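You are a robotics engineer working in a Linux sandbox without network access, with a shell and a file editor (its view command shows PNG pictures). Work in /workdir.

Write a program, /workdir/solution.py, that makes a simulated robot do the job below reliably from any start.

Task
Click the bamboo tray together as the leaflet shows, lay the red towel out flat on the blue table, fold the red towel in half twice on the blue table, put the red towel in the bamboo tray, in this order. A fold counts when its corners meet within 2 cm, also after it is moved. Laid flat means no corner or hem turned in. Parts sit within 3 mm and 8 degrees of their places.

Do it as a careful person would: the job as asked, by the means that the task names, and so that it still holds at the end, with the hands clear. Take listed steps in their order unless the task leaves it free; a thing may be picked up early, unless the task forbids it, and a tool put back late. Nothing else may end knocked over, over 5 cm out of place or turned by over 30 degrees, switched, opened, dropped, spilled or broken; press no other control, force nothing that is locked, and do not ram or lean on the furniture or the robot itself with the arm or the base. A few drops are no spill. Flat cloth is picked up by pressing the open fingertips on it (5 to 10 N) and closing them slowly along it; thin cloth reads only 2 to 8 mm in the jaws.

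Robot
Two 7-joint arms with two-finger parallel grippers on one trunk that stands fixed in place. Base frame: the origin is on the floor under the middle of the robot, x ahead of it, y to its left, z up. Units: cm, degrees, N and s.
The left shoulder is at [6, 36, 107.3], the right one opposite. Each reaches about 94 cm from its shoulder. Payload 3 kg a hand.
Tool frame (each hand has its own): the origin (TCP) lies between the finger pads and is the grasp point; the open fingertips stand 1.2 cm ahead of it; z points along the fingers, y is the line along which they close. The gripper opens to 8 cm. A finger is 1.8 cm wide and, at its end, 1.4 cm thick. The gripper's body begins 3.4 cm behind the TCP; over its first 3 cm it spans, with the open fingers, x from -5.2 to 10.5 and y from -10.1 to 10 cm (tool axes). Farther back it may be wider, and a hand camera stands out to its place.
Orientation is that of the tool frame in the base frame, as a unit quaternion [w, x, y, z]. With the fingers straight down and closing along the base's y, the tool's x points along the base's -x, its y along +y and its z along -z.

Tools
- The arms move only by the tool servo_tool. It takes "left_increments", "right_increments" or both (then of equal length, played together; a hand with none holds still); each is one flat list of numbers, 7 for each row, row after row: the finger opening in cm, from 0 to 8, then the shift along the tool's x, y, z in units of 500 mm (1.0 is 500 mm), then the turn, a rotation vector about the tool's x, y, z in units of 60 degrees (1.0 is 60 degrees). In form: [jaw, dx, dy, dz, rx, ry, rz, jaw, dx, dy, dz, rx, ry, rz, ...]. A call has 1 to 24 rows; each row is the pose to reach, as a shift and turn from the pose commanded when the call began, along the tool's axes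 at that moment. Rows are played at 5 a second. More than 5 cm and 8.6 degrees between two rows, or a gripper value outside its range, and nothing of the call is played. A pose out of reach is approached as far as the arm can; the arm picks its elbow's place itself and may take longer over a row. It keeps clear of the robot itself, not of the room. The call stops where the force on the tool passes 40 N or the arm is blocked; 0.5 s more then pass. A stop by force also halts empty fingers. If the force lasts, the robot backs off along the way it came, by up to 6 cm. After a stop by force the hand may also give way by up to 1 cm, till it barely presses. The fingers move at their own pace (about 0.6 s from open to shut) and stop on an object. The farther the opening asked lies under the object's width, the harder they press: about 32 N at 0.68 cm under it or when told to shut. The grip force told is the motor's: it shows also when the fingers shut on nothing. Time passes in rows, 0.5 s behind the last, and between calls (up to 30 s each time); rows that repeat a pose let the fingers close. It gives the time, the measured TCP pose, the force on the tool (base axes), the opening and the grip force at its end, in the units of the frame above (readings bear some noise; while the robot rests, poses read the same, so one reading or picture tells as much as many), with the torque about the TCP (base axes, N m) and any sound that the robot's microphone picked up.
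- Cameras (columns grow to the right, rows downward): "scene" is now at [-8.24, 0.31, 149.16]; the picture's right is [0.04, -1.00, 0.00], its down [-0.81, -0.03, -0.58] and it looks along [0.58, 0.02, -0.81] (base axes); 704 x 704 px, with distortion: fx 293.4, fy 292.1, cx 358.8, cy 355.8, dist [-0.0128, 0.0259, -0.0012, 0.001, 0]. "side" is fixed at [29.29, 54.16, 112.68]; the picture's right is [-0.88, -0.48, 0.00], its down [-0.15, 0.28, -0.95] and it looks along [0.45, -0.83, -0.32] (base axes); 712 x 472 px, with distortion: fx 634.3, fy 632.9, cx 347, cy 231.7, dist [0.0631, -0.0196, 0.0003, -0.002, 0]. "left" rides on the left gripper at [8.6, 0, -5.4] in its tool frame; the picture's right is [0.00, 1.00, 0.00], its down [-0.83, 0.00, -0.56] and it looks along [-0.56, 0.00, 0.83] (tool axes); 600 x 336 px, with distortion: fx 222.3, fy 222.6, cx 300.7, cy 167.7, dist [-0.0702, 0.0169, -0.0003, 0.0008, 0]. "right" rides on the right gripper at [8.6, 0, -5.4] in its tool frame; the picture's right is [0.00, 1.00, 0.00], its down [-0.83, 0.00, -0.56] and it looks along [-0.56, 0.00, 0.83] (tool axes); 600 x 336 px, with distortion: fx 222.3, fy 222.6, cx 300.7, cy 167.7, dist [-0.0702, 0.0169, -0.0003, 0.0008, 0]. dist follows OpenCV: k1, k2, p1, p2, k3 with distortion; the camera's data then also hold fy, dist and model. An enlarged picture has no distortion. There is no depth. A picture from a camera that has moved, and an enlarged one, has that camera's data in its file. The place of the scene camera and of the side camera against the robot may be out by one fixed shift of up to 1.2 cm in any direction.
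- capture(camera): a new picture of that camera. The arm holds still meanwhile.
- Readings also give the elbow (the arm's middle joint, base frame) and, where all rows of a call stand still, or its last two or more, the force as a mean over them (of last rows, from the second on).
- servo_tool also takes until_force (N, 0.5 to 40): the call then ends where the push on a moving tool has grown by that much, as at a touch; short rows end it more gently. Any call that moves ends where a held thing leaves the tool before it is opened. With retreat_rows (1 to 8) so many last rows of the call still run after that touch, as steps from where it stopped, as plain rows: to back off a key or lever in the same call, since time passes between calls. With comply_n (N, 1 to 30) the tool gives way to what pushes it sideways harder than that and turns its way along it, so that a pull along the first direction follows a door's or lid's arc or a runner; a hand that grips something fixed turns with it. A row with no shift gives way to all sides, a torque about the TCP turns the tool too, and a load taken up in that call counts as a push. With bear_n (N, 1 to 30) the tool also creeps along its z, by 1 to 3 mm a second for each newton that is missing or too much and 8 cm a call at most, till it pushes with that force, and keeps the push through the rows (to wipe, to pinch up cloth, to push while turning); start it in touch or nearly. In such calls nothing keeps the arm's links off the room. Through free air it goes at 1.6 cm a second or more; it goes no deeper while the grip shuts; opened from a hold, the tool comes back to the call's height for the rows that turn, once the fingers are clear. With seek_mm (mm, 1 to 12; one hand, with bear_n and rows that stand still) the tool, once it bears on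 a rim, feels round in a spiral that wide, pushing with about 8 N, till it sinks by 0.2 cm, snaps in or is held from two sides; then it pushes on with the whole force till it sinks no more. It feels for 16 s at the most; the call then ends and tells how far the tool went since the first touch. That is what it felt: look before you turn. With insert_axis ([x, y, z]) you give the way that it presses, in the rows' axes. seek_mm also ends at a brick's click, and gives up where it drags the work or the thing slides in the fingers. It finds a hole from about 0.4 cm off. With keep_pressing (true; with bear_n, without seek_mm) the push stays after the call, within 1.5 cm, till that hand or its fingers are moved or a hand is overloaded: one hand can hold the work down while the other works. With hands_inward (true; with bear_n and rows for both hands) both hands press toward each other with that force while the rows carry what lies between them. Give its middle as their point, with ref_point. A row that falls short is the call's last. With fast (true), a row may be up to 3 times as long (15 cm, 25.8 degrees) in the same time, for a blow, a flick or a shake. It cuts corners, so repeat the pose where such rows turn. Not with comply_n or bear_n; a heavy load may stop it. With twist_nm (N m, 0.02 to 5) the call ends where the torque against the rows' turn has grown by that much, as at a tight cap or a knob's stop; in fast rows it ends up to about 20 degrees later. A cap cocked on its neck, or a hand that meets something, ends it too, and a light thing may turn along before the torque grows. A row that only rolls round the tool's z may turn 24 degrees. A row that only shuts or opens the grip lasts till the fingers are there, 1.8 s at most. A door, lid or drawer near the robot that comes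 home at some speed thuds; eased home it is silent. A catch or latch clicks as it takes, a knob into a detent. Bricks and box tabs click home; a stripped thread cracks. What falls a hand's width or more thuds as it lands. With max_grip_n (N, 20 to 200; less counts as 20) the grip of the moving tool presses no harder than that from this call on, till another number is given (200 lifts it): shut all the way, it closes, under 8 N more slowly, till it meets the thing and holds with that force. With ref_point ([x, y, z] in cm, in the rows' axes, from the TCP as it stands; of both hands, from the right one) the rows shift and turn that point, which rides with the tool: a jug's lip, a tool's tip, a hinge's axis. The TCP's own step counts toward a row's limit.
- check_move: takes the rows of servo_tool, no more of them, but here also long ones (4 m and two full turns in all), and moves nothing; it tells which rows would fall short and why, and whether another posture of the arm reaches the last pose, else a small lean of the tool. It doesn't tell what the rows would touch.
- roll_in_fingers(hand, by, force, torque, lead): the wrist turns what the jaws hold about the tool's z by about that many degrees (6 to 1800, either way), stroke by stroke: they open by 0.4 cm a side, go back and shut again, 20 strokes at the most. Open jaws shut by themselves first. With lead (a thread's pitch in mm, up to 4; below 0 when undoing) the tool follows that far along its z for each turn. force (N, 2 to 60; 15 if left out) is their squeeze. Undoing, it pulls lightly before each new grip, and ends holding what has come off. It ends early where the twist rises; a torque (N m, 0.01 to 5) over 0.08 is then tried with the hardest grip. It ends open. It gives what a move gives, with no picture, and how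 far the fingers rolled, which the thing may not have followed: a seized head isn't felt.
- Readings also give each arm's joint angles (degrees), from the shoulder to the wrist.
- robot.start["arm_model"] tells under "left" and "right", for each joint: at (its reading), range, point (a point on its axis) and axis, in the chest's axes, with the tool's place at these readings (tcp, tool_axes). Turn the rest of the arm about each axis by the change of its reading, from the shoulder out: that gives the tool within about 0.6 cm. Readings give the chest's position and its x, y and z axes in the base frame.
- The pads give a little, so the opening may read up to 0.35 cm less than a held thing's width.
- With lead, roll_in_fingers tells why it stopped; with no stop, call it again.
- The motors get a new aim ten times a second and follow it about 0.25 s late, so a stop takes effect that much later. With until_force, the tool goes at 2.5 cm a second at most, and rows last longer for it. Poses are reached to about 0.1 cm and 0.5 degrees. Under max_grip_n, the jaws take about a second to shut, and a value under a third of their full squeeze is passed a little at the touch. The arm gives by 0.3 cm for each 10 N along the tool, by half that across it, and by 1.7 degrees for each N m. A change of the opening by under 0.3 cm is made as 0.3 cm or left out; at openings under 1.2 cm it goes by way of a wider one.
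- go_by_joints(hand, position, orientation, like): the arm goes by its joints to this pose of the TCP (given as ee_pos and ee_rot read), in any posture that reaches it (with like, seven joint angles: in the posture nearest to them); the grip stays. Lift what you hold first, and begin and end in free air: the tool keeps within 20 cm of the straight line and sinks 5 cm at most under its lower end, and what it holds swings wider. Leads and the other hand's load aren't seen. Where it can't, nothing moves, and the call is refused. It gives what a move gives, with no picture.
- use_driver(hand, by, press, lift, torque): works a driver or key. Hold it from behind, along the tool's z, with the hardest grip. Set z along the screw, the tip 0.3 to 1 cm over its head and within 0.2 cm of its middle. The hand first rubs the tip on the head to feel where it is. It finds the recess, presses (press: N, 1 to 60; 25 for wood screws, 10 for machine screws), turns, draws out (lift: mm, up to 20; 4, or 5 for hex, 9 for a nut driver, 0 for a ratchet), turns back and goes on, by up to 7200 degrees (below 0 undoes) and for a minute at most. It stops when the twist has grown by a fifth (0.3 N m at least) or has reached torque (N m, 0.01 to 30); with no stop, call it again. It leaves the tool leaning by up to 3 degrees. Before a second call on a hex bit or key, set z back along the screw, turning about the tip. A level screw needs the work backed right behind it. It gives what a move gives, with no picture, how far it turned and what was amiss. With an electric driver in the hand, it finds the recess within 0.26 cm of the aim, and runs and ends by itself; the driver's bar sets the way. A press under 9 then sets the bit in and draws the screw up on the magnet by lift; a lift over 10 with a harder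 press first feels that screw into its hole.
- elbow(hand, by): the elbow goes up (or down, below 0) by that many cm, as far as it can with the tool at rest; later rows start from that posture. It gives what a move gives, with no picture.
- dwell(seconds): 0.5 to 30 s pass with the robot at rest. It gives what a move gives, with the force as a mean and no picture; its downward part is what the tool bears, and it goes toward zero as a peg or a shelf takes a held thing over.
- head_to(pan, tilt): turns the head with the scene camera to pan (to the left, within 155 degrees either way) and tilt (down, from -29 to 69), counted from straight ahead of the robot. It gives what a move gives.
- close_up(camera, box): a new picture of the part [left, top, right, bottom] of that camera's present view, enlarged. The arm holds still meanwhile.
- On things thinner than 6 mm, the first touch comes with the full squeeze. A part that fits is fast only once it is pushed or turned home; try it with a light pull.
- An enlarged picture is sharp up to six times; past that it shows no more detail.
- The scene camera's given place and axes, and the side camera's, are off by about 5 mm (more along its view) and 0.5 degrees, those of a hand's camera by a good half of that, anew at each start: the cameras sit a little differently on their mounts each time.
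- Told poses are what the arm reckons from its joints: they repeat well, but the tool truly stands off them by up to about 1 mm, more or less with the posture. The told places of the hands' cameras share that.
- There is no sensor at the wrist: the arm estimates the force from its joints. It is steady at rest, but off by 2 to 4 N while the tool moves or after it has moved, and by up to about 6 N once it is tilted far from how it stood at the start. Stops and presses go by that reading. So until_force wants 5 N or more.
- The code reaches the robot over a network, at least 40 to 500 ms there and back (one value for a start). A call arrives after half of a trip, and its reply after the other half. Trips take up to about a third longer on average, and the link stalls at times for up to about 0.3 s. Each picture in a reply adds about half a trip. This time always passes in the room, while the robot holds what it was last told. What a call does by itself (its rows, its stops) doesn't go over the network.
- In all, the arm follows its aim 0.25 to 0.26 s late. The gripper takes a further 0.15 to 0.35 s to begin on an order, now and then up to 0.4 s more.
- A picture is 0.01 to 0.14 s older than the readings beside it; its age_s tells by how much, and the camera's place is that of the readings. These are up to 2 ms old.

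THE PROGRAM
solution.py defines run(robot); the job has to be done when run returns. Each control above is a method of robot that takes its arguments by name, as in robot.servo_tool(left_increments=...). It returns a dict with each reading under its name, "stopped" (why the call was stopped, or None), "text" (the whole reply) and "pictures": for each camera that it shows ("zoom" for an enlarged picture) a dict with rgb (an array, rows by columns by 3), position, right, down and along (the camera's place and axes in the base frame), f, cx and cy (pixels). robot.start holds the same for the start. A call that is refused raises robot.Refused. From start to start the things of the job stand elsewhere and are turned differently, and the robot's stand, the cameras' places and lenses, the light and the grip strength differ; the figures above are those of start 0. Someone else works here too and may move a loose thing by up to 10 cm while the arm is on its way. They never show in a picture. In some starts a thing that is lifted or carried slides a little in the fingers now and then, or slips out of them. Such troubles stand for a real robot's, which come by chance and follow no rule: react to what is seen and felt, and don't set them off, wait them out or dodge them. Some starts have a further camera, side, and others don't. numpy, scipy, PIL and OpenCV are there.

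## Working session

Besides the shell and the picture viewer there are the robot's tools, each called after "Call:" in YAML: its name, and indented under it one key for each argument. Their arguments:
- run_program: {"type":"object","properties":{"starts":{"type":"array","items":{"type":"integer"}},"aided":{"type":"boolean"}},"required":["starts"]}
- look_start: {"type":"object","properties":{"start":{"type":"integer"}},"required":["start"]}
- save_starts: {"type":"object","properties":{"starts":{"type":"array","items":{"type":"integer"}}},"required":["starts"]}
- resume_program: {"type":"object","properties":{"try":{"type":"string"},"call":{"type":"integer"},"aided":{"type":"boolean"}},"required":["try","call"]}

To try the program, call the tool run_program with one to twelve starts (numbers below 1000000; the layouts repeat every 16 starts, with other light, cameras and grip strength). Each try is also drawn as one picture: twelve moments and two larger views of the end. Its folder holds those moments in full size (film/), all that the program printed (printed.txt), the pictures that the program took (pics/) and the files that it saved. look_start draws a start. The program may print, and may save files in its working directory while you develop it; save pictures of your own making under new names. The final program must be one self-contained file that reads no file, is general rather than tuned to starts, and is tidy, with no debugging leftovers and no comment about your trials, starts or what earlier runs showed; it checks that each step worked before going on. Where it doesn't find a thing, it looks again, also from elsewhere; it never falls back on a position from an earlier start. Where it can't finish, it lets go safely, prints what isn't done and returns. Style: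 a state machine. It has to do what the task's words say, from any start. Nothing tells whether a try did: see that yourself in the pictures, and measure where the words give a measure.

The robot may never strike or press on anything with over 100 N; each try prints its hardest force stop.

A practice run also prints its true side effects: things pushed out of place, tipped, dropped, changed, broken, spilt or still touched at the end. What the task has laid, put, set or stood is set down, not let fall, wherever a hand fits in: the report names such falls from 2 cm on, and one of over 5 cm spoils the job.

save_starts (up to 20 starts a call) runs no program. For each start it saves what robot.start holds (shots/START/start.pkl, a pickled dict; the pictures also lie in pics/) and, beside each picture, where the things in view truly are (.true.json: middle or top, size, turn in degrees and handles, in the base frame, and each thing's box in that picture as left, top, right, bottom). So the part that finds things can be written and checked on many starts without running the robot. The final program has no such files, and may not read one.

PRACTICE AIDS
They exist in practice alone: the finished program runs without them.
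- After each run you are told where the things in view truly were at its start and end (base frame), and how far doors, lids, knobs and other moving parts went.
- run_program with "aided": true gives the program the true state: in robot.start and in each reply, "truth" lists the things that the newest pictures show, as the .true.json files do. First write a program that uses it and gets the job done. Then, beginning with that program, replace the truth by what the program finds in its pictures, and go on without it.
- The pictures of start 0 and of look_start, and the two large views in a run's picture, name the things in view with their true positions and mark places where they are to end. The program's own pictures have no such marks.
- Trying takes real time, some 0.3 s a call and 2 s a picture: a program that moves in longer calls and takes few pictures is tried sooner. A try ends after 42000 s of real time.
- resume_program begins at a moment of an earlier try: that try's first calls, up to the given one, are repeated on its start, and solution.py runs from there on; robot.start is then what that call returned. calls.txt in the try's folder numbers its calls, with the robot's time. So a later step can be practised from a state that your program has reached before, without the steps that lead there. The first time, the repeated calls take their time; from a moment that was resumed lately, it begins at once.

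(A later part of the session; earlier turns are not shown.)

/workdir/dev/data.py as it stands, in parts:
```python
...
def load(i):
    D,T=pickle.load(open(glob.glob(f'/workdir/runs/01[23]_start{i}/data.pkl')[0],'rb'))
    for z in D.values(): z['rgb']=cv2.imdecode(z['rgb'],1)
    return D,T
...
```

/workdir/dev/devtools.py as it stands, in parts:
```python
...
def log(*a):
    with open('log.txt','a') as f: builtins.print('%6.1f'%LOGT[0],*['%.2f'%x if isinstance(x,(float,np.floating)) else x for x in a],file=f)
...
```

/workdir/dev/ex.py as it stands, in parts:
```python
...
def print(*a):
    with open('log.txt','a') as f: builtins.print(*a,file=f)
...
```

```bash
cd /workdir; rm -rf src_050; cp -r src src_050; python3 dev/build.py final; wc solution.py; grep -nE "DEV|log\(|pickle|truth|open\(|V\.|note\(|keep\(" solution.py; grep -n "print(" solution.py; awk 'length>130' solution.py | wc -l; python3 -m pyflakes solution.py 2>/dev/null | head; cat src/c_view.py
```

```text
unused [] [] []
unbound []
  2032  13296 108084 solution.py
243:        logs = np.log(blur(self.rgb, 1.0) + 2)
287:            logs = np.log(self.rgb + 8)
1582:    def lies_open(self):
1621:        if self.trailed and (self.draws > 6 or not self.hem_in_front() or self.lies_open() and self.slack() < 2.5):
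1628:        if not self.lies_open():
2010:        print("Not done: " + ", ".join(steps) + ".")
2015:            print(f"The hands could not be taken clear: {trouble}")
2027:                print(f"{state.__name__}: {trouble}")
3


# ---------------------------------------------------------------- pictures

def ramp(value, zero, one):
    return np.clip((value - zero) / (one - zero), 0, 1)


def blur(image, sigma):
    return cv2.GaussianBlur(image, (0, 0), sigma)


def disc(radius):
    return cv2.getStructuringElement(cv2.MORPH_ELLIPSE, (2 * int(radius) + 1,) * 2)


def sample(image, uv):
    """The image at the nearest pixels; zero outside it."""
    u, v = np.rint(uv[..., 0]).astype(int), np.rint(uv[..., 1]).astype(int)
    inside = (u >= 0) & (u < image.shape[1]) & (v >= 0) & (v < image.shape[0])
    return image[v * inside, u * inside] * inside


class View:
    """An undistorted picture with its camera's pose and its colours, relative to the table's."""

    def __init__(self, picture, error, tint=None):
        self.rgb = np.asarray(picture["rgb"], np.float32)
        self.f, self.centre = picture["f"], np.array([picture["cx"], picture["cy"]])
        self.told = shift(*picture["position"])
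        self.told[:3, :3] = Rotation.from_matrix(
            np.transpose([picture["right"], picture["down"], picture["along"]])).as_matrix()
        self.camera = self.told @ motion(error)
        self.grains, self.strokes = {}, None
        logs = np.log(blur(self.rgb, 1.0) + 2)
        self.light = logs.mean(2)
        chroma = logs[..., :2] - logs[..., 1:]
        self.tint = self.table_tint(chroma) if tint is None else tint
        self.red, self.yellow = (chroma - self.tint).astype(np.float32).transpose(2, 0, 1)

    def table_tint(self, chroma):
        """The table is the bluest of the large surfaces in front of the robot."""
        uv = self.project(grid(np.arange(45, 95, 0.7), np.arange(-60, 50, 0.7), [TOP]))
        found = np.stack([sample(blur(chroma[..., k], 2), uv) for k in (0, 1)], 1)
        found = found[found.any(1)]
        order = np.argsort(found.sum(1))
        return np.median(found[order[len(order) // 10:len(order) // 3]], 0)

    def project(self, points, camera=None):
        local = carry(inverse(self.camera if camera is None else camera), points)
        return local[..., :2] / np.maximum(local[..., 2:], 0.1) * self.f + self.centre

    def scale(self, point):
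        """Pixels for each cm at a point."""
        return self.f / np.linalg.norm(point - spot(self.camera))

    def colour(self, name, scale=8.0):
        """How well each pixel suits a material, from 0 to 1."""
        red, yellow = self.red, self.yellow
        if name == "table":
            return ramp(red + yellow, 0.34, 0.22)
        if name == "paper":
            return ramp(red + yellow, 0.15, 0.3)
        if name == "towel":
            return ramp(red - yellow, 0.35, 0.55)
        if name == "tray":
            return ramp(yellow, 0.2, 0.33) * ramp(red - yellow, 0.15, 0.0)
        if name == "board":
            return ramp(yellow, 0.1, 0.22) * ramp(red - yellow, -0.14, -0.04) * ramp(red - yellow, 0.5, 0.3)
        around = np.ones((int(5.5 * scale),) * 2, np.uint8)
        dark = cv2.morphologyEx(self.light, cv2.MORPH_BLACKHAT, around)
        if name == "rail":
            return ramp(dark, 0.35, 0.7) * ramp(red + yellow, 0.75, 0.5)
        return ramp(dark, 0.1, 0.35) * ramp(red + yellow, 0.22, 0.08)

    def grain(self, sigma):
        """Sharp edges (not soft shadows) as complex numbers of twice their angle, about 1 in size."""
        if not self.grains:
            logs = np.log(self.rgb + 8)
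            logs += 1.5 * (logs - logs.mean(2, keepdims=True))
            fine, soft = ((cv2.Sobel(image, -1, 1, 0) + 1j * cv2.Sobel(image, -1, 0, 1)) / 8
                          for image in (blur(logs, 1.0), blur(logs, 3.0)))
            size = np.sqrt((np.abs(fine) ** 2).mean(2))
            sharp = ramp(size - np.sqrt((np.abs(soft) ** 2).mean(2)) - np.median(size), 0, 0.015 + np.median(size))
            self.grains[0] = sharp * (fine ** 2).mean(2) / (size ** 2 + 1e-9)
        sigma = round(2 * sigma) / 2
        if sigma not in self.grains:
            field = self.grains[0]
            self.grains[sigma] = (blur(field.real, sigma) + 1j * blur(field.imag, sigma)) * np.hypot(1, sigma / 2)
        return self.grains[sigma]

    def lettering(self):
        """Thin strokes that are much lighter than their surroundings and not red."""
        if self.strokes is None:
            lighter = cv2.morphologyEx(self.light, cv2.MORPH_TOPHAT, disc(4))
            thin = ramp(lighter, 0.15, 0.35) * ramp(blur(self.red + self.yellow, 3), 0.45, 0.3)
            self.strokes = ramp(blur(thin, 2), 0.05, 0.35)
        return self.strokes

    def shows(self, uv):
        """Which pixels lie within the picture."""
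        return np.all((uv > 3) & (uv < np.array(self.rgb.shape[1::-1]) - 4), 1)

    def outline(self, shape, pose, camera=None, hidden_by=()):
        """The visible edge points of a shape (in its own frame), their pixels, outward normals and weights."""
        camera = self.camera if camera is None else camera
        shown, weight = shape.seen_from(carry(inverse(pose), spot(camera)))
        points = shape.points[shown]
        world = carry(pose, points)
        uv = self.project(world, camera)
        ahead, out = (self.project(carry(pose, points + 0.01 * way[shown]), camera) - uv
                      for way in (shape.tangents, shape.one + shape.other))
        normals = ahead[:, ::-1] * [1, -1] / (np.linalg.norm(ahead, axis=1, keepdims=True) + 1e-9)
        normals[np.sum(normals * out, 1) < 0] *= -1
        keep = self.shows(uv)
        for other, other_pose in hidden_by:
            for prism in other.prisms:
                keep &= ~prism.hides(carry(inverse(other_pose), world), carry(inverse(other_pose), spot(camera)))
        return points[keep], uv[keep], normals[keep], weight[keep]

    def edges_near(self, uv, normals, reach):
        """Offset along each normal to the likeliest edge within reach, and that edge's clearness (0 to 1)."""
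        steps = np.arange(-np.ceil(reach) - 1.5, np.ceil(reach) + 1.6, 0.5)
        line = uv[:, None] + normals[:, None] * steps[:, None]
        profile = 0
        for side in (-1.5, 0, 1.5):
            at = (line + side * normals[:, None, ::-1] * [1, -1]).astype(np.float32)
            profile = profile + cv2.remap(self.rgb, at, None, cv2.INTER_LINEAR, borderMode=cv2.BORDER_REPLICATE) / 3
        rise = profile[:, 3:] + profile[:, 2:-1] - profile[:, 1:-2] - profile[:, :-3]
        grey = rise.mean(2, keepdims=True)
        size = np.sqrt(grey[..., 0] ** 2 + 4 * ((rise - grey) ** 2).mean(2)) / (profile.mean((1, 2))[:, None] + 10)
        offsets = steps[2:-1] - 0.25
        before, here, after = size[:, :-2], size[:, 1:-1], size[:, 2:]
        merit = (here >= before) * (here > after) * here * np.exp(-0.7 * (offsets[1:-1] / reach) ** 2)
        best = np.arange(len(uv)), merit.argmax(1)
        fine = 0.25 * (after - before)[best] / np.maximum((2 * here - before - after)[best], 1e-9)
        return offsets[1:-1][best[1]] + np.clip(fine, -0.25, 0.25), ramp(here[best], 0.05, 0.25) * (merit[best] > 0)


def fit(model, spread, reaches=(6, 4, 2.5, 2)):
    """Adjust numbers, each with its prior spread, till outlines lie on the pictures' edges.

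    model(numbers) lists (view, camera, shape, pose, hidden_by). Gives the numbers and, for each
    item, the share of its outline that lies on an edge.
    """
    numbers = np.zeros(len(spread))
    for reach in (*reaches, None):
        marks = []
        for view, camera, shape, pose, hidden_by in model(numbers):
            points, uv, normals, weight = view.outline(shape, pose, camera, hidden_by)
            offset, clear = view.edges_near(uv, normals, reach or 2) if len(uv) else (weight, weight)
            marks.append((points, uv + normals * offset[:, None], normals, weight, offset, clear))
        if reach is None:
            return numbers, [np.sum(weight * clear * np.exp(-(offset / 1.5) ** 2)) / (weight.sum() + 3)
                             for *_, weight, offset, clear in marks]

        def misfit(trial):
            parts = [trial / spread]
            for (view, camera, _, pose, _), (points, goal, normals, weight, _, clear) in zip(model(trial), marks):
                miss = np.sum((view.project(carry(pose, points), camera) - goal) * normals, 1) / (0.3 * reach)
                parts.append(np.sign(miss) * np.sqrt(weight * clear * np.log1p(miss ** 2)))
            return np.concatenate(parts)

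        numbers = least_squares(misfit, numbers, x_scale=spread, max_nfev=8).x


def slid(pose, numbers):
    """A pose shifted on the table and turned about the vertical through it."""
    return placed(turn(Z, numbers[2]) @ pose, spot(pose) + [numbers[0], numbers[1], 0])


def settle(view, shape, pose, reach=0.5, hidden_by=()):
    """Fit a thing that rests on the table to one view."""
    wide = max(3.0, reach * view.scale(spot(pose)))
    numbers, _ = fit(lambda n: [(view, view.camera, shape, slid(pose, n), hidden_by)],
                              np.array([1.0, 1.0, 8.0]), (wide, (wide + 2) / 2, 2.5, 2))
    return slid(pose, numbers)


def likeness(view, shape, pose, shifts, grain, colour, band, hidden_by=()):
    """For each shift of the pose: edges along the outline, the colour within it, and none just outside."""
    points, _, normals, weight = view.outline(shape, pose, hidden_by=hidden_by)
    uv = view.project(carry(pose, points) + shifts[:, None])
    expected = weight * (normals[:, 0] - 1j * normals[:, 1]) ** 2 / (weight.sum() + 3)
    outer = weight == 1
    step = sample(colour, (uv - band * normals)[:, outer]) - sample(colour, (uv + band * normals)[:, outer])
    within = sample(colour, view.project(carry(pose, shape.core) + shifts[:, None]))
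    score = (sample(grain, uv) @ expected).real + 0.4 * step.sum(1) / (outer.sum() + 3) + 0.4 * within.mean(1)
    if shape.letters is not None:
        eye = unit(carry(inverse(pose), spot(view.camera)))
        text, blank = (sample(view.lettering(), view.project(carry(pose, strip * [1, np.sign(eye[1]), 1])
                                                             + shifts[:, None])).mean(1) for strip in shape.letters)
        score += 0.6 * ramp(abs(eye[1]), 0.1, 0.35) * (text - blank - 0.4)
    return score


def search(view, shape, poses, shifts, colour, step, count=4, hidden_by=(), free=1):
    """Try each pose at each shift (step apart) and fit the best few; gives the best pose and its score."""
    band = max(1.5, step * view.scale(spot(poses[0]) + shifts.mean(0)))
    grain, tried, fitted = view.grain(band / 2) * free, [], []
    for pose in poses:
        middle = shift(*shifts.mean(0)) @ pose
        score = likeness(view, shape, middle, shifts - shifts.mean(0), grain, colour, band, hidden_by)
        tried.append((score.max(), shift(*shifts[score.argmax()]) @ pose))
    starts = []
    for _, pose in sorted(tried, key=lambda item: -item[0]):
        if len(starts) < count and all(np.any(apart(pose, other) > [2 * step, 12]) for other in starts):
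            starts.append(pose)
            pose = settle(view, shape, pose, step, hidden_by)
            score = likeness(view, shape, pose, np.zeros((1, 3)), view.grain(1) * free, colour, 3, hidden_by)
            fitted.append((pose, score[0]))
    return max(fitted, key=lambda item: item[1])
```

Call:
run_program:
  starts: [432,433,434,435,436,437,438,439,440,441,442,443]
  aided: false

```text
start 432: the program ran to its end; ended at 554 s after 266 calls; force stops 0; side effects: none; picture: runs/050_start432/film.png
truly, at the start (base frame, cm): bamboo tray middle [72.9, -53.0, 75.7], turned -104.0 degrees; back board middle [76.8, -27.6, 76.6], turned -92.0 degrees; name block middle [67.9, -29.5, 76.1], turned -69.0 degrees; black side rail middle [76.1, -12.9, 74.8], turned -117.0 degrees; black side rail middle [51.1, -20.6, 74.8], turned -170.0 degrees; red towel middle [68.8, 11.5, 74.1], its own corners [[49.5, -12.9, 74.1], [84.3, -14.3, 76.0], [87.9, 34.8, 74.1], [52.5, 37.0, 74.1]], 100% lying open; blue table top [81.5, -15.0, 74.0], turned -90.0 degrees; bamboo tray top [72.9, -53.0, 74.6], turned -104.0 degrees
truly, at the end (base frame, cm): bamboo tray middle [59.9, -21.5, 75.7], turned -179.0 degrees; back board middle [60.1, -36.9, 77.2], turned -179.0 degrees; name block middle [59.6, -6.1, 76.7], turned 0.0 degrees; black side rail middle [71.6, -21.3, 78.2], turned 1.0 degrees; black side rail middle [48.2, -21.7, 78.2], turned -179.0 degrees; red towel middle [58.3, -21.6, 75.1], its own corners [[49.3, -10.1, 74.9], [49.2, -10.3, 74.9], [49.4, -10.3, 74.7], [50.2, -10.0, 75.2]], 26% lying open; blue table top [81.5, -15.0, 74.0], turned -90.0 degrees; bamboo tray top [59.9, -21.5, 74.6], turned -179.0 degrees
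pick: what the hand held has slipped out of it

start 433: the program ran to its end; ended at 436 s after 214 calls; force stops 0; side effects: none; picture: runs/050_start433/film.png
truly, at the start (base frame, cm): bamboo tray middle [58.2, -40.4, 75.7], turned 73.0 degrees; back board middle [66.3, -9.3, 76.7], turned -92.0 degrees; name block middle [56.6, -13.0, 76.1], turned -89.0 degrees; black side rail middle [74.2, -6.9, 74.8], turned 10.0 degrees; black side rail middle [40.4, -14.1, 75.7], turned -119.0 degrees; red towel middle [53.7, 18.5, 74.1], its own corners [[31.8, -3.6, 74.1], [66.9, -8.9, 74.1], [75.2, 39.6, 74.1], [40.2, 45.7, 74.1]], 100% lying open; blue table top [66.5, -5.0, 74.0], turned -90.0 degrees; bamboo tray top [58.2, -40.4, 74.6], turned 73.0 degrees
truly, at the end (base frame, cm): bamboo tray middle [50.0, -33.2, 75.7], turned 0.0 degrees; back board middle [50.1, -17.8, 77.2], turned 179.0 degrees; name block middle [49.9, -48.6, 76.7], turned -179.0 degrees; black side rail middle [38.3, -33.2, 78.2], turned 180.0 degrees; black side rail middle [61.7, -33.3, 78.2], turned 180.0 degrees; red towel middle [48.6, -33.0, 75.1], its own corners [[39.7, -21.5, 75.0], [39.9, -21.4, 74.9], [40.0, -21.5, 74.7], [40.4, -21.2, 75.1]], 27% lying open; blue table top [66.5, -5.0, 74.0], turned -90.0 degrees; bamboo tray top [50.0, -33.2, 74.6], turned 0.0 degrees

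start 434: the program ran to its end; ended at 485 s after 239 calls; force stops 0; side effects: none; picture: runs/050_start434/film.png
truly, at the start (base frame, cm): bamboo tray middle [66.9, -37.5, 75.7], turned 35.0 degrees; back board middle [64.8, -7.1, 76.6], turned -109.0 degrees; name block middle [71.9, -3.6, 76.2], turned -118.0 degrees; black side rail middle [50.4, -4.5, 74.8], turned 86.0 degrees; black side rail middle [49.9, -11.4, 74.8], turned 86.0 degrees; red towel middle [63.8, 24.8, 74.1], its own corners [[45.8, -0.7, 74.1], [81.2, -0.6, 74.1], [81.4, 49.2, 74.1], [45.9, 49.3, 74.1]], 100% lying open; blue table top [76.5, 0.0, 74.0], turned -90.0 degrees; bamboo tray top [66.9, -37.5, 74.6], turned 35.0 degrees
truly, at the end (base frame, cm): bamboo tray middle [54.9, -25.5, 75.7], turned -1.0 degrees; back board middle [55.0, -10.1, 77.2], turned 179.0 degrees; name block middle [54.7, -40.9, 76.7], turned -180.0 degrees; black side rail middle [66.6, -25.7, 78.2], turned -1.0 degrees; black side rail middle [43.2, -25.4, 78.2], turned -1.0 degrees; red towel middle [54.0, -25.2, 75.0], its own corners [[44.9, -13.9, 75.0], [45.1, -13.9, 74.9], [45.2, -13.8, 74.7], [45.5, -13.8, 75.2]], 26% lying open; blue table top [76.5, 0.0, 74.0], turned -90.0 degrees; bamboo tray top [54.9, -25.5, 74.6], turned -1.0 degrees

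start 435: the program ran to its end; ended at 539 s after 256 calls; force stops 0; side effects: none; picture: runs/050_start435/film.png
truly, at the start (base frame, cm): bamboo tray middle [64.5, -40.5, 75.7], turned 79.0 degrees; back board middle [78.5, -9.9, 76.6], turned -61.0 degrees; name block middle [50.6, -4.5, 76.2], turned -173.0 degrees; black side rail middle [58.4, -17.8, 74.8], turned -100.0 degrees; red towel middle [64.2, 21.8, 74.2], its own corners [[52.9, -6.9, 74.1], [86.9, 1.2, 74.4], [75.5, 49.8, 74.1], [41.0, 41.4, 74.1]], 100% lying open; blue table top [76.5, -5.0, 74.0], turned -90.0 degrees; bamboo tray top [64.5, -40.5, 74.6], turned 79.0 degrees
truly, at the end (base frame, cm): bamboo tray middle [54.8, -25.6, 75.7], turned -1.0 degrees; back board middle [55.1, -10.2, 77.2], turned 179.0 degrees; name block middle [54.6, -41.0, 76.7], turned 180.0 degrees; black side rail middle [66.5, -25.8, 78.2], turned -1.0 degrees; black side rail middle [43.1, -25.4, 78.2], turned -1.0 degrees; red towel middle [53.9, -25.3, 75.1], its own corners [[45.1, -14.1, 75.0], [44.8, -13.8, 74.9], [45.1, -14.0, 74.7], [45.5, -13.8, 75.1]], 27% lying open; blue table top [76.5, -5.0, 74.0], turned -90.0 degrees; bamboo tray top [54.8, -25.6, 74.6], turned -1.0 degrees

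start 436: the program ran to its end; ended at 1437 s after 592 calls; force stops 4, the hardest at 54 N; side effects: none; picture: runs/050_start436/film.png
truly, at the start (base frame, cm): bamboo tray middle [60.2, -40.1, 75.7], turned 30.0 degrees; back board middle [67.3, -5.2, 76.6], turned -83.0 degrees; name block middle [72.2, -3.0, 76.1], turned -103.0 degrees; black side rail middle [46.3, -0.1, 74.8], turned -93.0 degrees; black side rail middle [57.2, -9.5, 74.8], turned 180.0 degrees; red towel middle [59.0, 20.1, 75.9], its own corners [[49.6, 30.2, 76.2], [51.1, 10.4, 74.1], [70.0, 12.7, 74.5], [70.1, 26.8, 74.1]], 23% lying open; blue table top [71.5, 0.0, 74.0], turned -90.0 degrees; bamboo tray top [60.2, -40.1, 74.6], turned 30.0 degrees
truly, at the end (base frame, cm): bamboo tray middle [50.0, -28.8, 75.7], turned -1.0 degrees; back board middle [50.2, -13.4, 77.2], turned 179.0 degrees; name block middle [49.8, -44.2, 76.7], turned 180.0 degrees; black side rail middle [38.3, -28.7, 78.2], turned 179.0 degrees; black side rail middle [61.7, -29.0, 78.2], turned -1.0 degrees; red towel middle [49.1, -28.5, 75.1], its own corners [[40.1, -17.6, 75.0], [41.0, -16.2, 75.0], [40.6, -16.9, 75.2], [41.1, -16.8, 74.8]], 26% lying open; blue table top [71.5, 0.0, 74.0], turned -90.0 degrees; bamboo tray top [50.0, -28.8, 74.6], turned -1.0 degrees
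align: what the hand held has slipped out of it
insert: the board has not gone down into its slot

start 437: the program ran to its end; ended at 507 s after 248 calls; force stops 1, the hardest at 40 N; side effects: none; picture: runs/050_start437/film.png
truly, at the start (base frame, cm): bamboo tray middle [57.3, -37.8, 75.7], turned 75.0 degrees; back board middle [73.8, -6.5, 76.6], turned -96.0 degrees; name block middle [67.5, -9.2, 76.1], turned -56.0 degrees; black side rail middle [49.1, -0.9, 74.8], turned -136.0 degrees; black side rail middle [54.4, -14.7, 74.8], turned 115.0 degrees; red towel middle [57.6, 24.2, 74.1], its own corners [[47.7, -5.0, 75.8], [81.3, 4.8, 75.2], [67.5, 52.7, 74.1], [33.5, 42.6, 73.8]], 100% lying open; blue table top [71.5, 0.0, 74.0], turned -90.0 degrees; bamboo tray top [57.3, -37.8, 74.6], turned 75.0 degrees
truly, at the end (base frame, cm): bamboo tray middle [50.1, -29.1, 75.7], turned 0.0 degrees; back board middle [50.2, -13.7, 77.2], turned 180.0 degrees; name block middle [50.1, -44.5, 76.7], turned -180.0 degrees; black side rail middle [61.8, -29.2, 78.2], turned 0.0 degrees; black side rail middle [38.4, -29.0, 78.2], turned 180.0 degrees; red towel middle [48.6, -29.0, 75.2], its own corners [[39.8, -17.6, 75.0], [40.1, -17.5, 74.9], [40.0, -17.6, 74.7], [40.6, -17.2, 75.2]], 27% lying open; blue table top [71.5, 0.0, 74.0], turned -90.0 degrees; bamboo tray top [50.1, -29.1, 74.6], turned 0.0 degrees

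start 438: the program ran to its end; ended at 880 s after 406 calls; force stops 0; side effects: none; picture: runs/050_start438/film.png
truly, at the start (base frame, cm): bamboo tray middle [71.5, -47.8, 75.7], turned 87.0 degrees; back board middle [75.6, -14.5, 76.6], turned -64.0 degrees; name block middle [59.4, -23.1, 76.1], turned -168.0 degrees; black side rail middle [68.0, 1.6, 74.8], turned -95.0 degrees; black side rail middle [59.7, -13.1, 74.8], turned 65.0 degrees; red towel middle [64.0, 15.1, 75.9], its own corners [[54.6, 25.2, 76.2], [56.1, 5.4, 74.1], [75.0, 7.8, 74.5], [75.1, 21.8, 74.1]], 23% lying open; blue table top [76.5, -5.0, 74.0], turned -90.0 degrees; bamboo tray top [71.5, -47.8, 74.6], turned 87.0 degrees; leaflet middle [92.9, 1.9, 87.3], turned -83.0 degrees
truly, at the end (base frame, cm): bamboo tray middle [54.8, -24.1, 75.7], turned -1.0 degrees; back board middle [55.0, -8.7, 77.2], turned 179.0 degrees; name block middle [54.7, -39.6, 76.7], turned -180.0 degrees; black side rail middle [43.1, -24.0, 78.2], turned -1.0 degrees; black side rail middle [66.5, -24.3, 78.2], turned 179.0 degrees; red towel middle [53.8, -24.0, 75.1], its own corners [[45.2, -12.2, 74.7], [46.3, -12.0, 75.3], [45.3, -12.5, 75.3], [45.4, -12.7, 74.9]], 28% lying open; blue table top [76.5, -5.0, 74.0], turned -90.0 degrees; bamboo tray top [54.8, -24.1, 74.6], turned -1.0 degrees
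align: what the hand held has slipped out of it
pick: the board is not squarely in the fingers
align: what the hand held has slipped out of it
stand_up: what the hand held has slipped out of it

start 439: the program ran to its end; ended at 677 s after 277 calls; force stops 0; side effects: none; picture: runs/050_start439/film.png
truly, at the start (base frame, cm): bamboo tray middle [56.5, -39.9, 75.7], turned 6.0 degrees; back board middle [71.9, -5.4, 76.6], turned -70.0 degrees; name block middle [62.8, -3.0, 76.1], turned 10.0 degrees; black side rail middle [57.9, -12.3, 74.8], turned -43.0 degrees; black side rail middle [48.9, 0.1, 74.8], turned -88.0 degrees; red towel middle [59.0, 15.1, 75.9], its own corners [[49.6, 25.2, 76.2], [51.1, 5.4, 74.1], [70.0, 7.7, 74.5], [70.1, 21.8, 74.1]], 23% lying open; blue table top [71.5, -5.0, 74.0], turned -90.0 degrees; bamboo tray top [56.5, -39.9, 74.6], turned 6.0 degrees
truly, at the end (base frame, cm): bamboo tray middle [50.1, -28.6, 75.7], turned -1.0 degrees; back board middle [50.2, -13.1, 77.2], turned 179.0 degrees; name block middle [49.9, -44.0, 76.7], turned 0.0 degrees; black side rail middle [61.8, -28.7, 78.2], turned 179.0 degrees; black side rail middle [38.4, -28.4, 78.2], turned 179.0 degrees; red towel middle [48.6, -28.5, 75.0], its own corners [[40.1, -16.5, 74.7], [40.8, -16.5, 75.1], [40.4, -17.1, 75.0], [40.2, -16.9, 74.9]], 27% lying open; blue table top [71.5, -5.0, 74.0], turned -90.0 degrees; bamboo tray top [50.1, -28.6, 74.6], turned -1.0 degrees
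draw_to_edge: the fingers do not get down to the towel

start 440: the program ran to its end; ended at 506 s after 249 calls; force stops 0; side effects: none; picture: runs/050_start440/film.png
truly, at the start (base frame, cm): bamboo tray middle [63.9, -47.9, 75.7], turned -11.0 degrees; back board middle [70.4, -18.9, 76.6], turned -84.0 degrees; name block middle [79.3, -24.4, 76.1], turned 34.0 degrees; black side rail middle [43.3, -19.7, 74.8], turned 38.0 degrees; black side rail middle [61.4, -16.2, 74.8], turned 142.0 degrees; red towel middle [60.0, 10.6, 74.1], its own corners [[48.7, -18.4, 74.1], [82.8, -10.1, 74.1], [71.3, 38.5, 74.1], [36.8, 30.2, 74.1]], 100% lying open; blue table top [71.5, -15.0, 74.0], turned -90.0 degrees; bamboo tray top [63.9, -47.9, 74.6], turned -11.0 degrees
truly, at the end (base frame, cm): bamboo tray middle [50.0, -29.4, 75.7], turned -1.0 degrees; back board middle [50.2, -14.0, 77.2], turned 0.0 degrees; name block middle [49.8, -44.8, 76.7], turned 0.0 degrees; black side rail middle [38.3, -29.3, 78.2], turned -1.0 degrees; black side rail middle [61.7, -29.5, 78.2], turned -1.0 degrees; red towel middle [48.8, -29.3, 75.1], its own corners [[40.0, -18.1, 75.0], [39.9, -17.7, 74.9], [39.9, -17.7, 74.7], [40.8, -17.7, 75.2]], 27% lying open; blue table top [71.5, -15.0, 74.0], turned -90.0 degrees; bamboo tray top [50.0, -29.4, 74.6], turned -1.0 degrees

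start 441: the program ran to its end; ended at 677 s after 278 calls; force stops 0; side effects: none; picture: runs/050_start441/film.png
truly, at the start (base frame, cm): bamboo tray middle [68.0, -25.5, 75.7], turned -89.0 degrees; back board middle [76.1, 1.5, 76.6], turned -78.0 degrees; name block middle [71.4, -9.1, 76.1], turned -176.0 degrees; black side rail middle [64.1, 10.3, 74.8], turned 99.0 degrees; black side rail middle [51.6, -5.8, 75.7], turned -83.0 degrees; red towel middle [64.0, 25.1, 75.9], its own corners [[54.6, 35.2, 76.2], [56.1, 15.4, 74.1], [75.0, 17.7, 74.5], [75.1, 31.8, 74.1]], 23% lying open; blue table top [76.5, 5.0, 74.0], turned -90.0 degrees; bamboo tray top [68.0, -25.5, 74.6], turned -89.0 degrees; leaflet middle [91.2, 11.2, 87.3], turned -93.0 degrees
truly, at the end (base frame, cm): bamboo tray middle [54.9, -24.2, 75.7], turned -1.0 degrees; back board middle [55.2, -8.8, 77.2], turned -1.0 degrees; name block middle [54.6, -39.6, 76.7], turned -2.0 degrees; black side rail middle [66.6, -24.5, 78.2], turned -1.0 degrees; black side rail middle [43.2, -24.0, 78.2], turned -1.0 degrees; red towel middle [53.7, -24.0, 75.1], its own corners [[45.3, -11.8, 74.7], [46.7, -11.8, 75.1], [45.5, -12.5, 75.2], [45.6, -12.0, 74.9]], 26% lying open; blue table top [76.5, 5.0, 74.0], turned -90.0 degrees; bamboo tray top [54.9, -24.2, 74.6], turned -1.0 degrees

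start 442: the program ran to its end; ended at 764 s after 328 calls; force stops 0; side effects: none; picture: runs/050_start442/film.png
truly, at the start (base frame, cm): bamboo tray middle [61.8, -47.8, 75.7], turned 172.0 degrees; back board middle [72.8, -8.7, 76.6], turned -81.0 degrees; name block middle [80.6, -15.3, 76.1], turned 27.0 degrees; black side rail middle [53.4, -20.7, 74.8], turned -115.0 degrees; black side rail middle [58.3, -5.4, 74.8], turned 95.0 degrees; red towel middle [64.0, 10.1, 75.9], its own corners [[54.6, 20.2, 76.2], [56.1, 0.4, 74.1], [75.0, 2.7, 74.5], [75.1, 16.8, 74.1]], 23% lying open; blue table top [76.5, -10.0, 74.0], turned -90.0 degrees; bamboo tray top [61.8, -47.8, 74.6], turned 172.0 degrees
truly, at the end (base frame, cm): bamboo tray middle [54.7, -24.2, 75.7], turned -180.0 degrees; back board middle [54.8, -39.6, 77.2], turned -179.0 degrees; name block middle [54.7, -8.7, 76.7], turned 0.0 degrees; black side rail middle [66.4, -24.1, 78.2], turned -180.0 degrees; black side rail middle [43.0, -24.2, 78.2], turned 0.0 degrees; red towel middle [53.6, -24.2, 75.0], its own corners [[44.7, -12.4, 74.7], [45.6, -12.4, 75.3], [45.0, -13.0, 75.0], [44.9, -12.9, 74.9]], 27% lying open; blue table top [76.5, -10.0, 74.0], turned -90.0 degrees; bamboo tray top [54.7, -24.2, 74.6], turned -180.0 degrees
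stand_up: the left hand does not reach the part
stand_up: the left hand does not reach the part

start 443: the program ran to its end; ended at 627 s after 284 calls; force stops 0; side effects: none; picture: runs/050_start443/film.png
truly, at the start (base frame, cm): bamboo tray middle [62.7, -31.3, 75.7], turned 179.0 degrees; back board middle [76.5, 0.2, 76.6], turned -80.0 degrees; name block middle [84.3, -12.3, 76.1], turned 156.0 degrees; black side rail middle [63.3, -7.7, 74.8], turned -103.0 degrees; black side rail middle [58.7, 2.6, 74.8], turned -69.0 degrees; red towel middle [64.0, 20.0, 75.9], its own corners [[54.7, 30.1, 76.2], [56.1, 10.4, 74.1], [75.0, 12.7, 74.5], [75.1, 26.8, 74.1]], 23% lying open; blue table top [76.5, 0.0, 74.0], turned -90.0 degrees; bamboo tray top [62.7, -31.3, 74.6], turned 179.0 degrees
truly, at the end (base frame, cm): bamboo tray middle [55.0, -24.4, 75.7], turned -179.0 degrees; back board middle [55.3, -39.9, 77.2], turned -179.0 degrees; name block middle [54.8, -9.0, 76.7], turned -180.0 degrees; black side rail middle [66.7, -24.3, 78.2], turned -179.0 degrees; black side rail middle [43.3, -24.6, 78.2], turned -179.0 degrees; red towel middle [53.3, -24.5, 75.0], its own corners [[44.4, -12.5, 74.7], [45.3, -12.5, 75.4], [44.8, -13.2, 75.2], [44.5, -13.0, 74.9]], 26% lying open; blue table top [76.5, 0.0, 74.0], turned -90.0 degrees; bamboo tray top [55.0, -24.4, 74.6], turned -179.0 degrees
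pick: the rail is not squarely in the fingers
```

```bash
cd /workdir; ls runs | tail -14; ls runs/050_start436 | head -20; cat dev/g1.py; cd dev; python3 g1.py 050
```

```text
049_start394
049_start397
050_start432
050_start433
050_start434
050_start435
050_start436
050_start437
050_start438
050_start439
050_start440
050_start441
050_start442
050_start443
calls.txt
film
film.png
pics
printed.txt
solution.py
"""g1.py RUN: true corners from fold 1 on, relative to the bottom tail corner"""
from lib import *
import re
for run in sorted(glob.glob(f'/workdir/runs/{sys.argv[1]}_start*')):
    if len(sys.argv)>2 and run.split('start')[1] not in sys.argv[2:]: continue
    R=records(run); L=open(run+'/log.txt').read(); print('==',run[14:])
    for m in re.finditer(r'  (towel|out|peek) (\d+)|FINAL (\d+)',L):
        r=R[int(m[2] or m[3])]; t=[t for t in r['truth'] if t['name']=='red towel']
        if not t: continue
        C=np.array(t[0]['own_corners'])
        if max(np.linalg.norm(C[0]-C[3]),np.linalg.norm(C[1]-C[2]))>5: continue
        f=lambda v:'(%4.1f %4.1f)'%tuple(v[:2])
        print('  %-5s %3d  c0 %s z%.1f  3-0 %s  2-1 %s  1-0 %s  2-3 %s'%(m[1] or 'FINAL',r['n'],f(C[0]),C[0,2],f(C[3]-C[0]),f(C[2]-C[1]),f(C[1]-C[0]),f(C[2]-C[3])), 'tips',f(tips(r['pose']['left'])) if m[1]=='out' else '')Traceback (most recent call last):
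  File "/workdir/dev/g1.py", line 6, in <module>
    R=records(run); L=open(run+'/log.txt').read(); print('==',run[14:])
  File "/workdir/dev/lib.py", line 23, in records
    with open(run+'/views.pkl','rb') as f:
         ~~~~^^^^^^^^^^^^^^^^^^^^^^^
FileNotFoundError: [Errno 2] No such file or directory: '/workdir/runs/050_start432/views.pkl'
```

View /workdir/runs/050_start436/film.png

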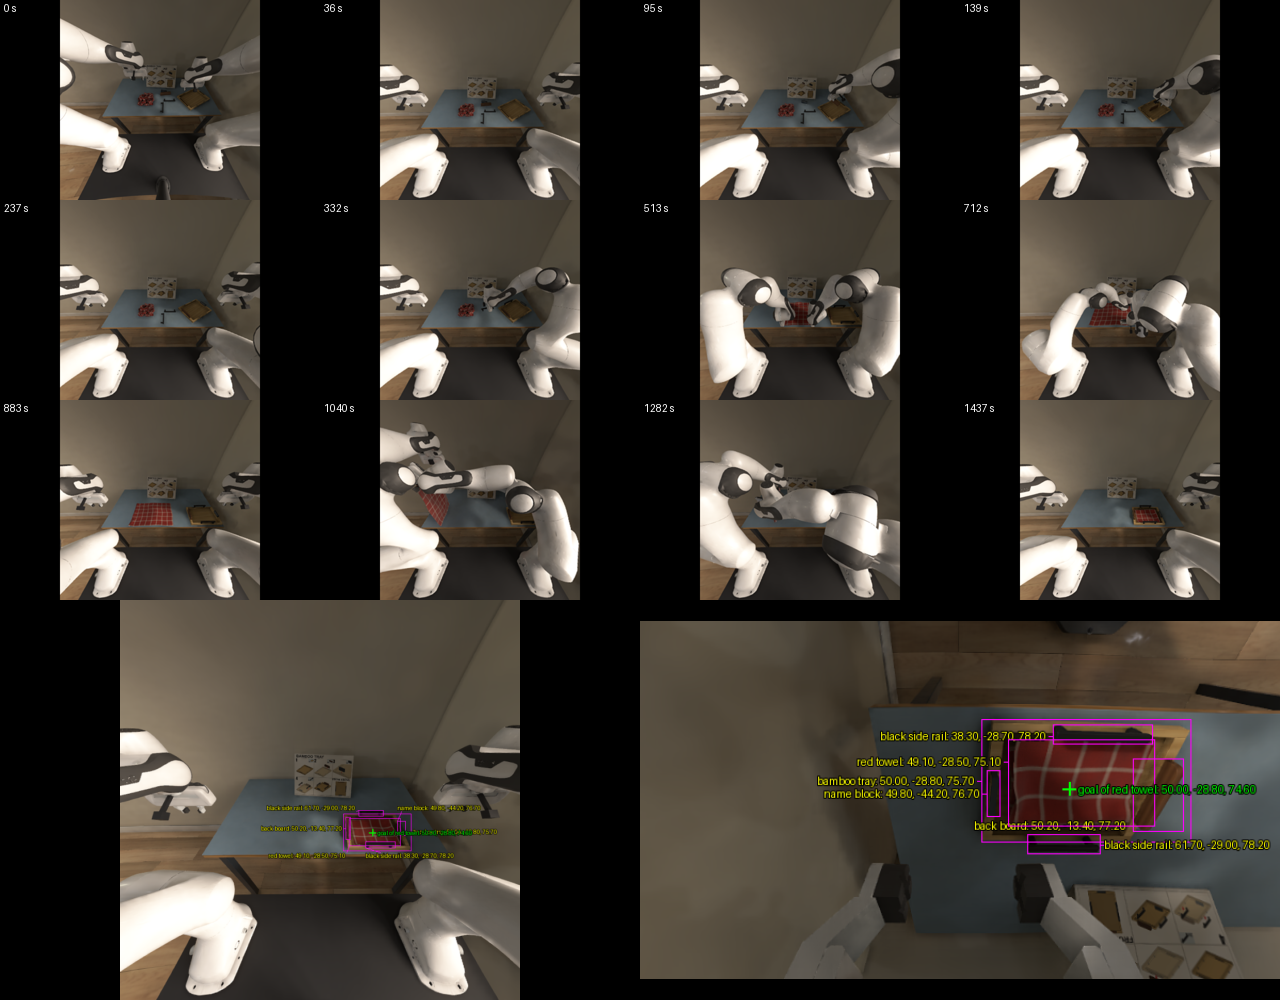

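```bash
cd /workdir/dev; cat > end050.py <<'EOF'
import numpy as np, itertools
# start: tray(x,y,yaw), board, block, rail, rail (x,y,z,yaw), towel corners
D={
432:([59.9,-21.5,-179],[60.1,-36.9,77.2,-179],[59.6,-6.1,76.7,0],[71.6,-21.3,78.2,1],[48.2,-21.7,78.2,-179],[[49.3,-10.1,74.9],[49.2,-10.3,74.9],[49.4,-10.3,74.7],[50.2,-10.0,75.2]]),
433:([50.0,-33.2,0],[50.1,-17.8,77.2,179],[49.9,-48.6,76.7,-179],[38.3,-33.2,78.2,180],[61.7,-33.3,78.2,180],[[39.7,-21.5,75.0],[39.9,-21.4,74.9],[40.0,-21.5,74.7],[40.4,-21.2,75.1]]),
434:([54.9,-25.5,-1],[55.0,-10.1,77.2,179],[54.7,-40.9,76.7,-180],[66.6,-25.7,78.2,-1],[43.2,-25.4,78.2,-1],[[44.9,-13.9,75.0],[45.1,-13.9,74.9],[45.2,-13.8,74.7],[45.5,-13.8,75.2]]),
435:([54.8,-25.6,-1],[55.1,-10.2,77.2,179],[54.6,-41.0,76.7,180],[66.5,-25.8,78.2,-1],[43.1,-25.4,78.2,-1],[[45.1,-14.1,75.0],[44.8,-13.8,74.9],[45.1,-14.0,74.7],[45.5,-13.8,75.1]]),
436:([50.0,-28.8,-1],[50.2,-13.4,77.2,179],[49.8,-44.2,76.7,180],[38.3,-28.7,78.2,179],[61.7,-29.0,78.2,-1],[[40.1,-17.6,75.0],[41.0,-16.2,75.0],[40.6,-16.9,75.2],[41.1,-16.8,74.8]]),
437:([50.1,-29.1,0],[50.2,-13.7,77.2,180],[50.1,-44.5,76.7,-180],[61.8,-29.2,78.2,0],[38.4,-29.0,78.2,180],[[39.8,-17.6,75.0],[40.1,-17.5,74.9],[40.0,-17.6,74.7],[40.6,-17.2,75.2]]),
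438:([54.8,-24.1,-1],[55.0,-8.7,77.2,179],[54.7,-39.6,76.7,-180],[43.1,-24.0,78.2,-1],[66.5,-24.3,78.2,179],[[45.2,-12.2,74.7],[46.3,-12.0,75.3],[45.3,-12.5,75.3],[45.4,-12.7,74.9]]),
439:([50.1,-28.6,-1],[50.2,-13.1,77.2,179],[49.9,-44.0,76.7,0],[61.8,-28.7,78.2,179],[38.4,-28.4,78.2,179],[[40.1,-16.5,74.7],[40.8,-16.5,75.1],[40.4,-17.1,75.0],[40.2,-16.9,74.9]]),
440:([50.0,-29.4,-1],[50.2,-14.0,77.2,0],[49.8,-44.8,76.7,0],[38.3,-29.3,78.2,-1],[61.7,-29.5,78.2,-1],[[40.0,-18.1,75.0],[39.9,-17.7,74.9],[39.9,-17.7,74.7],[40.8,-17.7,75.2]]),
441:([54.9,-24.2,-1],[55.2,-8.8,77.2,-1],[54.6,-39.6,76.7,-2],[66.6,-24.5,78.2,-1],[43.2,-24.0,78.2,-1],[[45.3,-11.8,74.7],[46.7,-11.8,75.1],[45.5,-12.5,75.2],[45.6,-12.0,74.9]]),
442:([54.7,-24.2,-180],[54.8,-39.6,77.2,-179],[54.7,-8.7,76.7,0],[66.4,-24.1,78.2,-180],[43.0,-24.2,78.2,0],[[44.7,-12.4,74.7],[45.6,-12.4,75.3],[45.0,-13.0,75.0],[44.9,-12.9,74.9]]),
443:([55.0,-24.4,-179],[55.3,-39.9,77.2,-179],[54.8,-9.0,76.7,-180],[66.7,-24.3,78.2,-179],[43.3,-24.6,78.2,-179],[[44.4,-12.5,74.7],[45.3,-12.5,75.4],[44.8,-13.2,75.2],[44.5,-13.0,74.9]])}
def report(D):
  for s,(t,*P,C) in D.items():
    a=np.radians(t[2]+90); ex=np.array([np.cos(a),np.sin(a)]); ey=np.array([-ex[1],ex[0]]); C=np.array(C); o=[]
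    for p,g in zip(P,((15.4,0,77.2),(-15.4,0,76.7),(0,11.7,78.25),(0,11.7,78.25))):
        d=np.array(p[:2])-t[:2]; l=np.array([d@ex,abs(d@ey),p[2]]); o.append((np.linalg.norm(l-g),abs((p[3]-t[2]+90)%180-90)))
    print(s,'parts max %.2f cm %.0f deg'%tuple(np.max(o,0)),' widest corner gap %.2f'%max(np.linalg.norm(a-b) for a,b in itertools.combinations(C,2)))
if __name__=='__main__': report(D)
EOF
python3 end050.py; ls ../runs/050_start436/pics | head -8; ls ../runs/050_start436/pics | wc -l; head -12 ../runs/050_start436/calls.txt | cut -c1-200; grep -n -i "force\|stop" ../runs/050_start436/calls.txt | cut -c1-220 | head -20
```

```text
432 parts max 0.07 cm 1 deg  widest corner gap 1.09
433 parts max 0.11 cm 1 deg  widest corner gap 0.77
434 parts max 0.17 cm 1 deg  widest corner gap 0.64
435 parts max 0.07 cm 1 deg  widest corner gap 0.73
436 parts max 0.12 cm 1 deg  widest corner gap 1.66
437 parts max 0.11 cm 0 deg  widest corner gap 0.92
438 parts max 0.20 cm 1 deg  widest corner gap 1.27
439 parts max 0.20 cm 1 deg  widest corner gap 0.81
440 parts max 0.12 cm 1 deg  widest corner gap 1.03
441 parts max 0.11 cm 1 deg  widest corner gap 1.46
442 parts max 0.11 cm 1 deg  widest corner gap 1.08
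443 parts max 0.12 cm 1 deg  widest corner gap 1.14
000_left.json
000_left.png
000_right.json
000_right.png
000_scene.json
000_scene.png
000_side.json
000_side.png
186
1 2.5 s servo_tool
2 4.0 s head_to
3 4.3 s capture
4 4.8 s close_up
5 9.5 s servo_tool
6 10.8 s dwell
7 11.1 s close_up
8 13.9 s servo_tool
9 15.2 s dwell
10 15.6 s close_up
11 18.9 s servo_tool
12 20.2 s dwell
```

```bash
cd /workdir/dev; ls ../runs/050_start436/pics | sed -n 9,16p; cat ../runs/050_start436/pics/$(ls ../runs/050_start436/pics | grep json | tail -1) | head -c 700; echo; cat > stages.py <<'EOF'
"""stages.py RUN: the last flat look, the first look after fold 1, after fold 2, and the end, seen from above"""
import sys,glob,json,numpy as np,cv2
from PIL import Image
def top(f,x0=28,x1=92,y0=-52,y1=56,s=0.25):
    c=json.load(open(f[:-3]+'json')); c=c.get('camera',c) if isinstance(c.get('camera',None),dict) else c
    im=np.array(Image.open(f).convert('RGB'))
    X,Y=np.meshgrid(np.arange(x1,x0,-s),np.arange(y1,y0,-s),indexing='ij'); P=np.stack([X,Y,0*X+74],-1)-c['position']
    z=P@np.array(c['along']); u=P@np.array(c['right'])/z*c['f']+c['cx']; v=P@np.array(c['down'])/z*c['f']+c['cy']
    return cv2.remap(im,u.astype('f'),v.astype('f'),cv2.INTER_CUBIC),c
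rows=[]
for run in sorted(glob.glob(f'/workdir/runs/{sys.argv[1]}_start*')):
    if len(sys.argv)>2 and run.split('start')[1] not in sys.argv[2:]: continue
    seq=[]
    for f in sorted(glob.glob(run+'/pics/*zoom*.png')):
        t,c=top(f)
        if c['position'][2]<135 or c['position'][0]>15: continue
        l=np.log(cv2.GaussianBlur(t.astype('f'),(0,0),1)+2); red=((l[...,0]-l[...,1])-(l[...,1]-l[...,2])>0.42).astype('u1')
        red=cv2.morphologyEx(cv2.morphologyEx(red,cv2.MORPH_OPEN,np.ones((3,3))),cv2.MORPH_CLOSE,np.ones((9,9)))
        seq.append((f,red.sum()/16/(49.9*35.4),t,red))
    k=max(i for i,q in enumerate(seq) if q[1]>0.85)
    print(run[-3:],' '.join('%.2f'%q[1] for q in seq[max(0,k-3):]),seq[k][0].split('/')[-1])
    tiles=[]
    for i in (k,k+1):
        _,a,t,red=seq[i]; r,cc=np.nonzero(red); r0,c0=int(np.median(r)),int(np.median(cc)); w=(125 if i==k else 75)
        t=np.pad(t,((130,130),(130,130),(0,0)))[r0+130-105:r0+130+105,c0+130-w:c0+130+w]
        tiles.append(np.clip(t*(110/np.percentile(t,60)),0,255).astype('u1'))
    t=np.ascontiguousarray(np.hstack(tiles)); cv2.putText(t,run[-3:],(2,14),0,0.5,(255,255,0),1); rows.append(t)
while len(rows)%3: rows.append(0*rows[0])
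Image.fromarray(np.vstack([np.hstack(rows[i:i+3]) for i in range(0,len(rows),3)])).resize((1560,273*len(rows)//3),Image.LANCZOS).save('/workdir/dev/stages.png')
EOF
python3 stages.py 050
```

```text
003_scene.json
003_scene.png
004_zoom.json
004_zoom.png
008_zoom.json
008_zoom.png
012_zoom.json
012_zoom.png
{"position": [-6.88, -0.0, 151.1], "right": [-0.0002, -1.0, 0.0], "down": [-0.6691, 0.0001, -0.7432], "along": [0.7432, -0.0001, -0.6691], "f": 488.2, "cx": 413.6, "cy": 278.8, "age_s": 0.119}
432 0.00 0.31 0.00 0.98 0.45 0.46 0.59 0.43 0.23 0.23 0.00 0.23 0.11 0.22 225_zoom.png
433 0.00 0.72 0.00 1.01 0.47 0.47 0.54 0.38 0.23 0.23 0.00 0.23 0.10 0.23 168_zoom.png
434 0.00 0.67 0.00 0.97 0.45 0.46 0.62 0.40 0.23 0.23 0.22 0.22 0.00 0.22 0.10 0.23 184_zoom.png
435 0.35 0.00 0.90 0.89 0.43 0.44 0.60 0.38 0.22 0.23 0.00 0.23 0.10 0.22 216_zoom.png
436 0.71 0.71 0.71 0.96 0.45 0.46 0.56 0.36 0.24 0.24 0.00 0.24 0.10 0.24 574_zoom.png
437 0.45 0.00 0.88 0.96 0.45 0.45 0.58 0.35 0.22 0.22 0.00 0.22 0.09 0.22 206_zoom.png
438 0.39 0.64 0.69 0.96 0.49 0.51 0.57 0.38 0.26 0.26 0.00 0.26 0.12 0.25 378_zoom.png
439 0.56 0.65 0.67 0.92 0.47 0.48 0.53 0.33 0.24 0.00 0.24 0.25 0.00 0.25 0.11 0.23 233_zoom.png
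440 0.32 0.00 0.93 0.96 0.45 0.45 0.57 0.35 0.22 0.22 0.00 0.22 0.09 0.22 208_zoom.png
441 0.54 0.66 0.68 0.95 0.48 0.49 0.57 0.37 0.26 0.26 0.00 0.26 0.12 0.24 242_zoom.png
442 0.54 0.65 0.66 0.94 0.48 0.49 0.56 0.36 0.25 0.26 0.00 0.26 0.12 0.24 297_zoom.png
443 0.50 0.64 0.65 0.93 0.47 0.48 0.54 0.37 0.25 0.25 0.00 0.25 0.12 0.22 248_zoom.png
```

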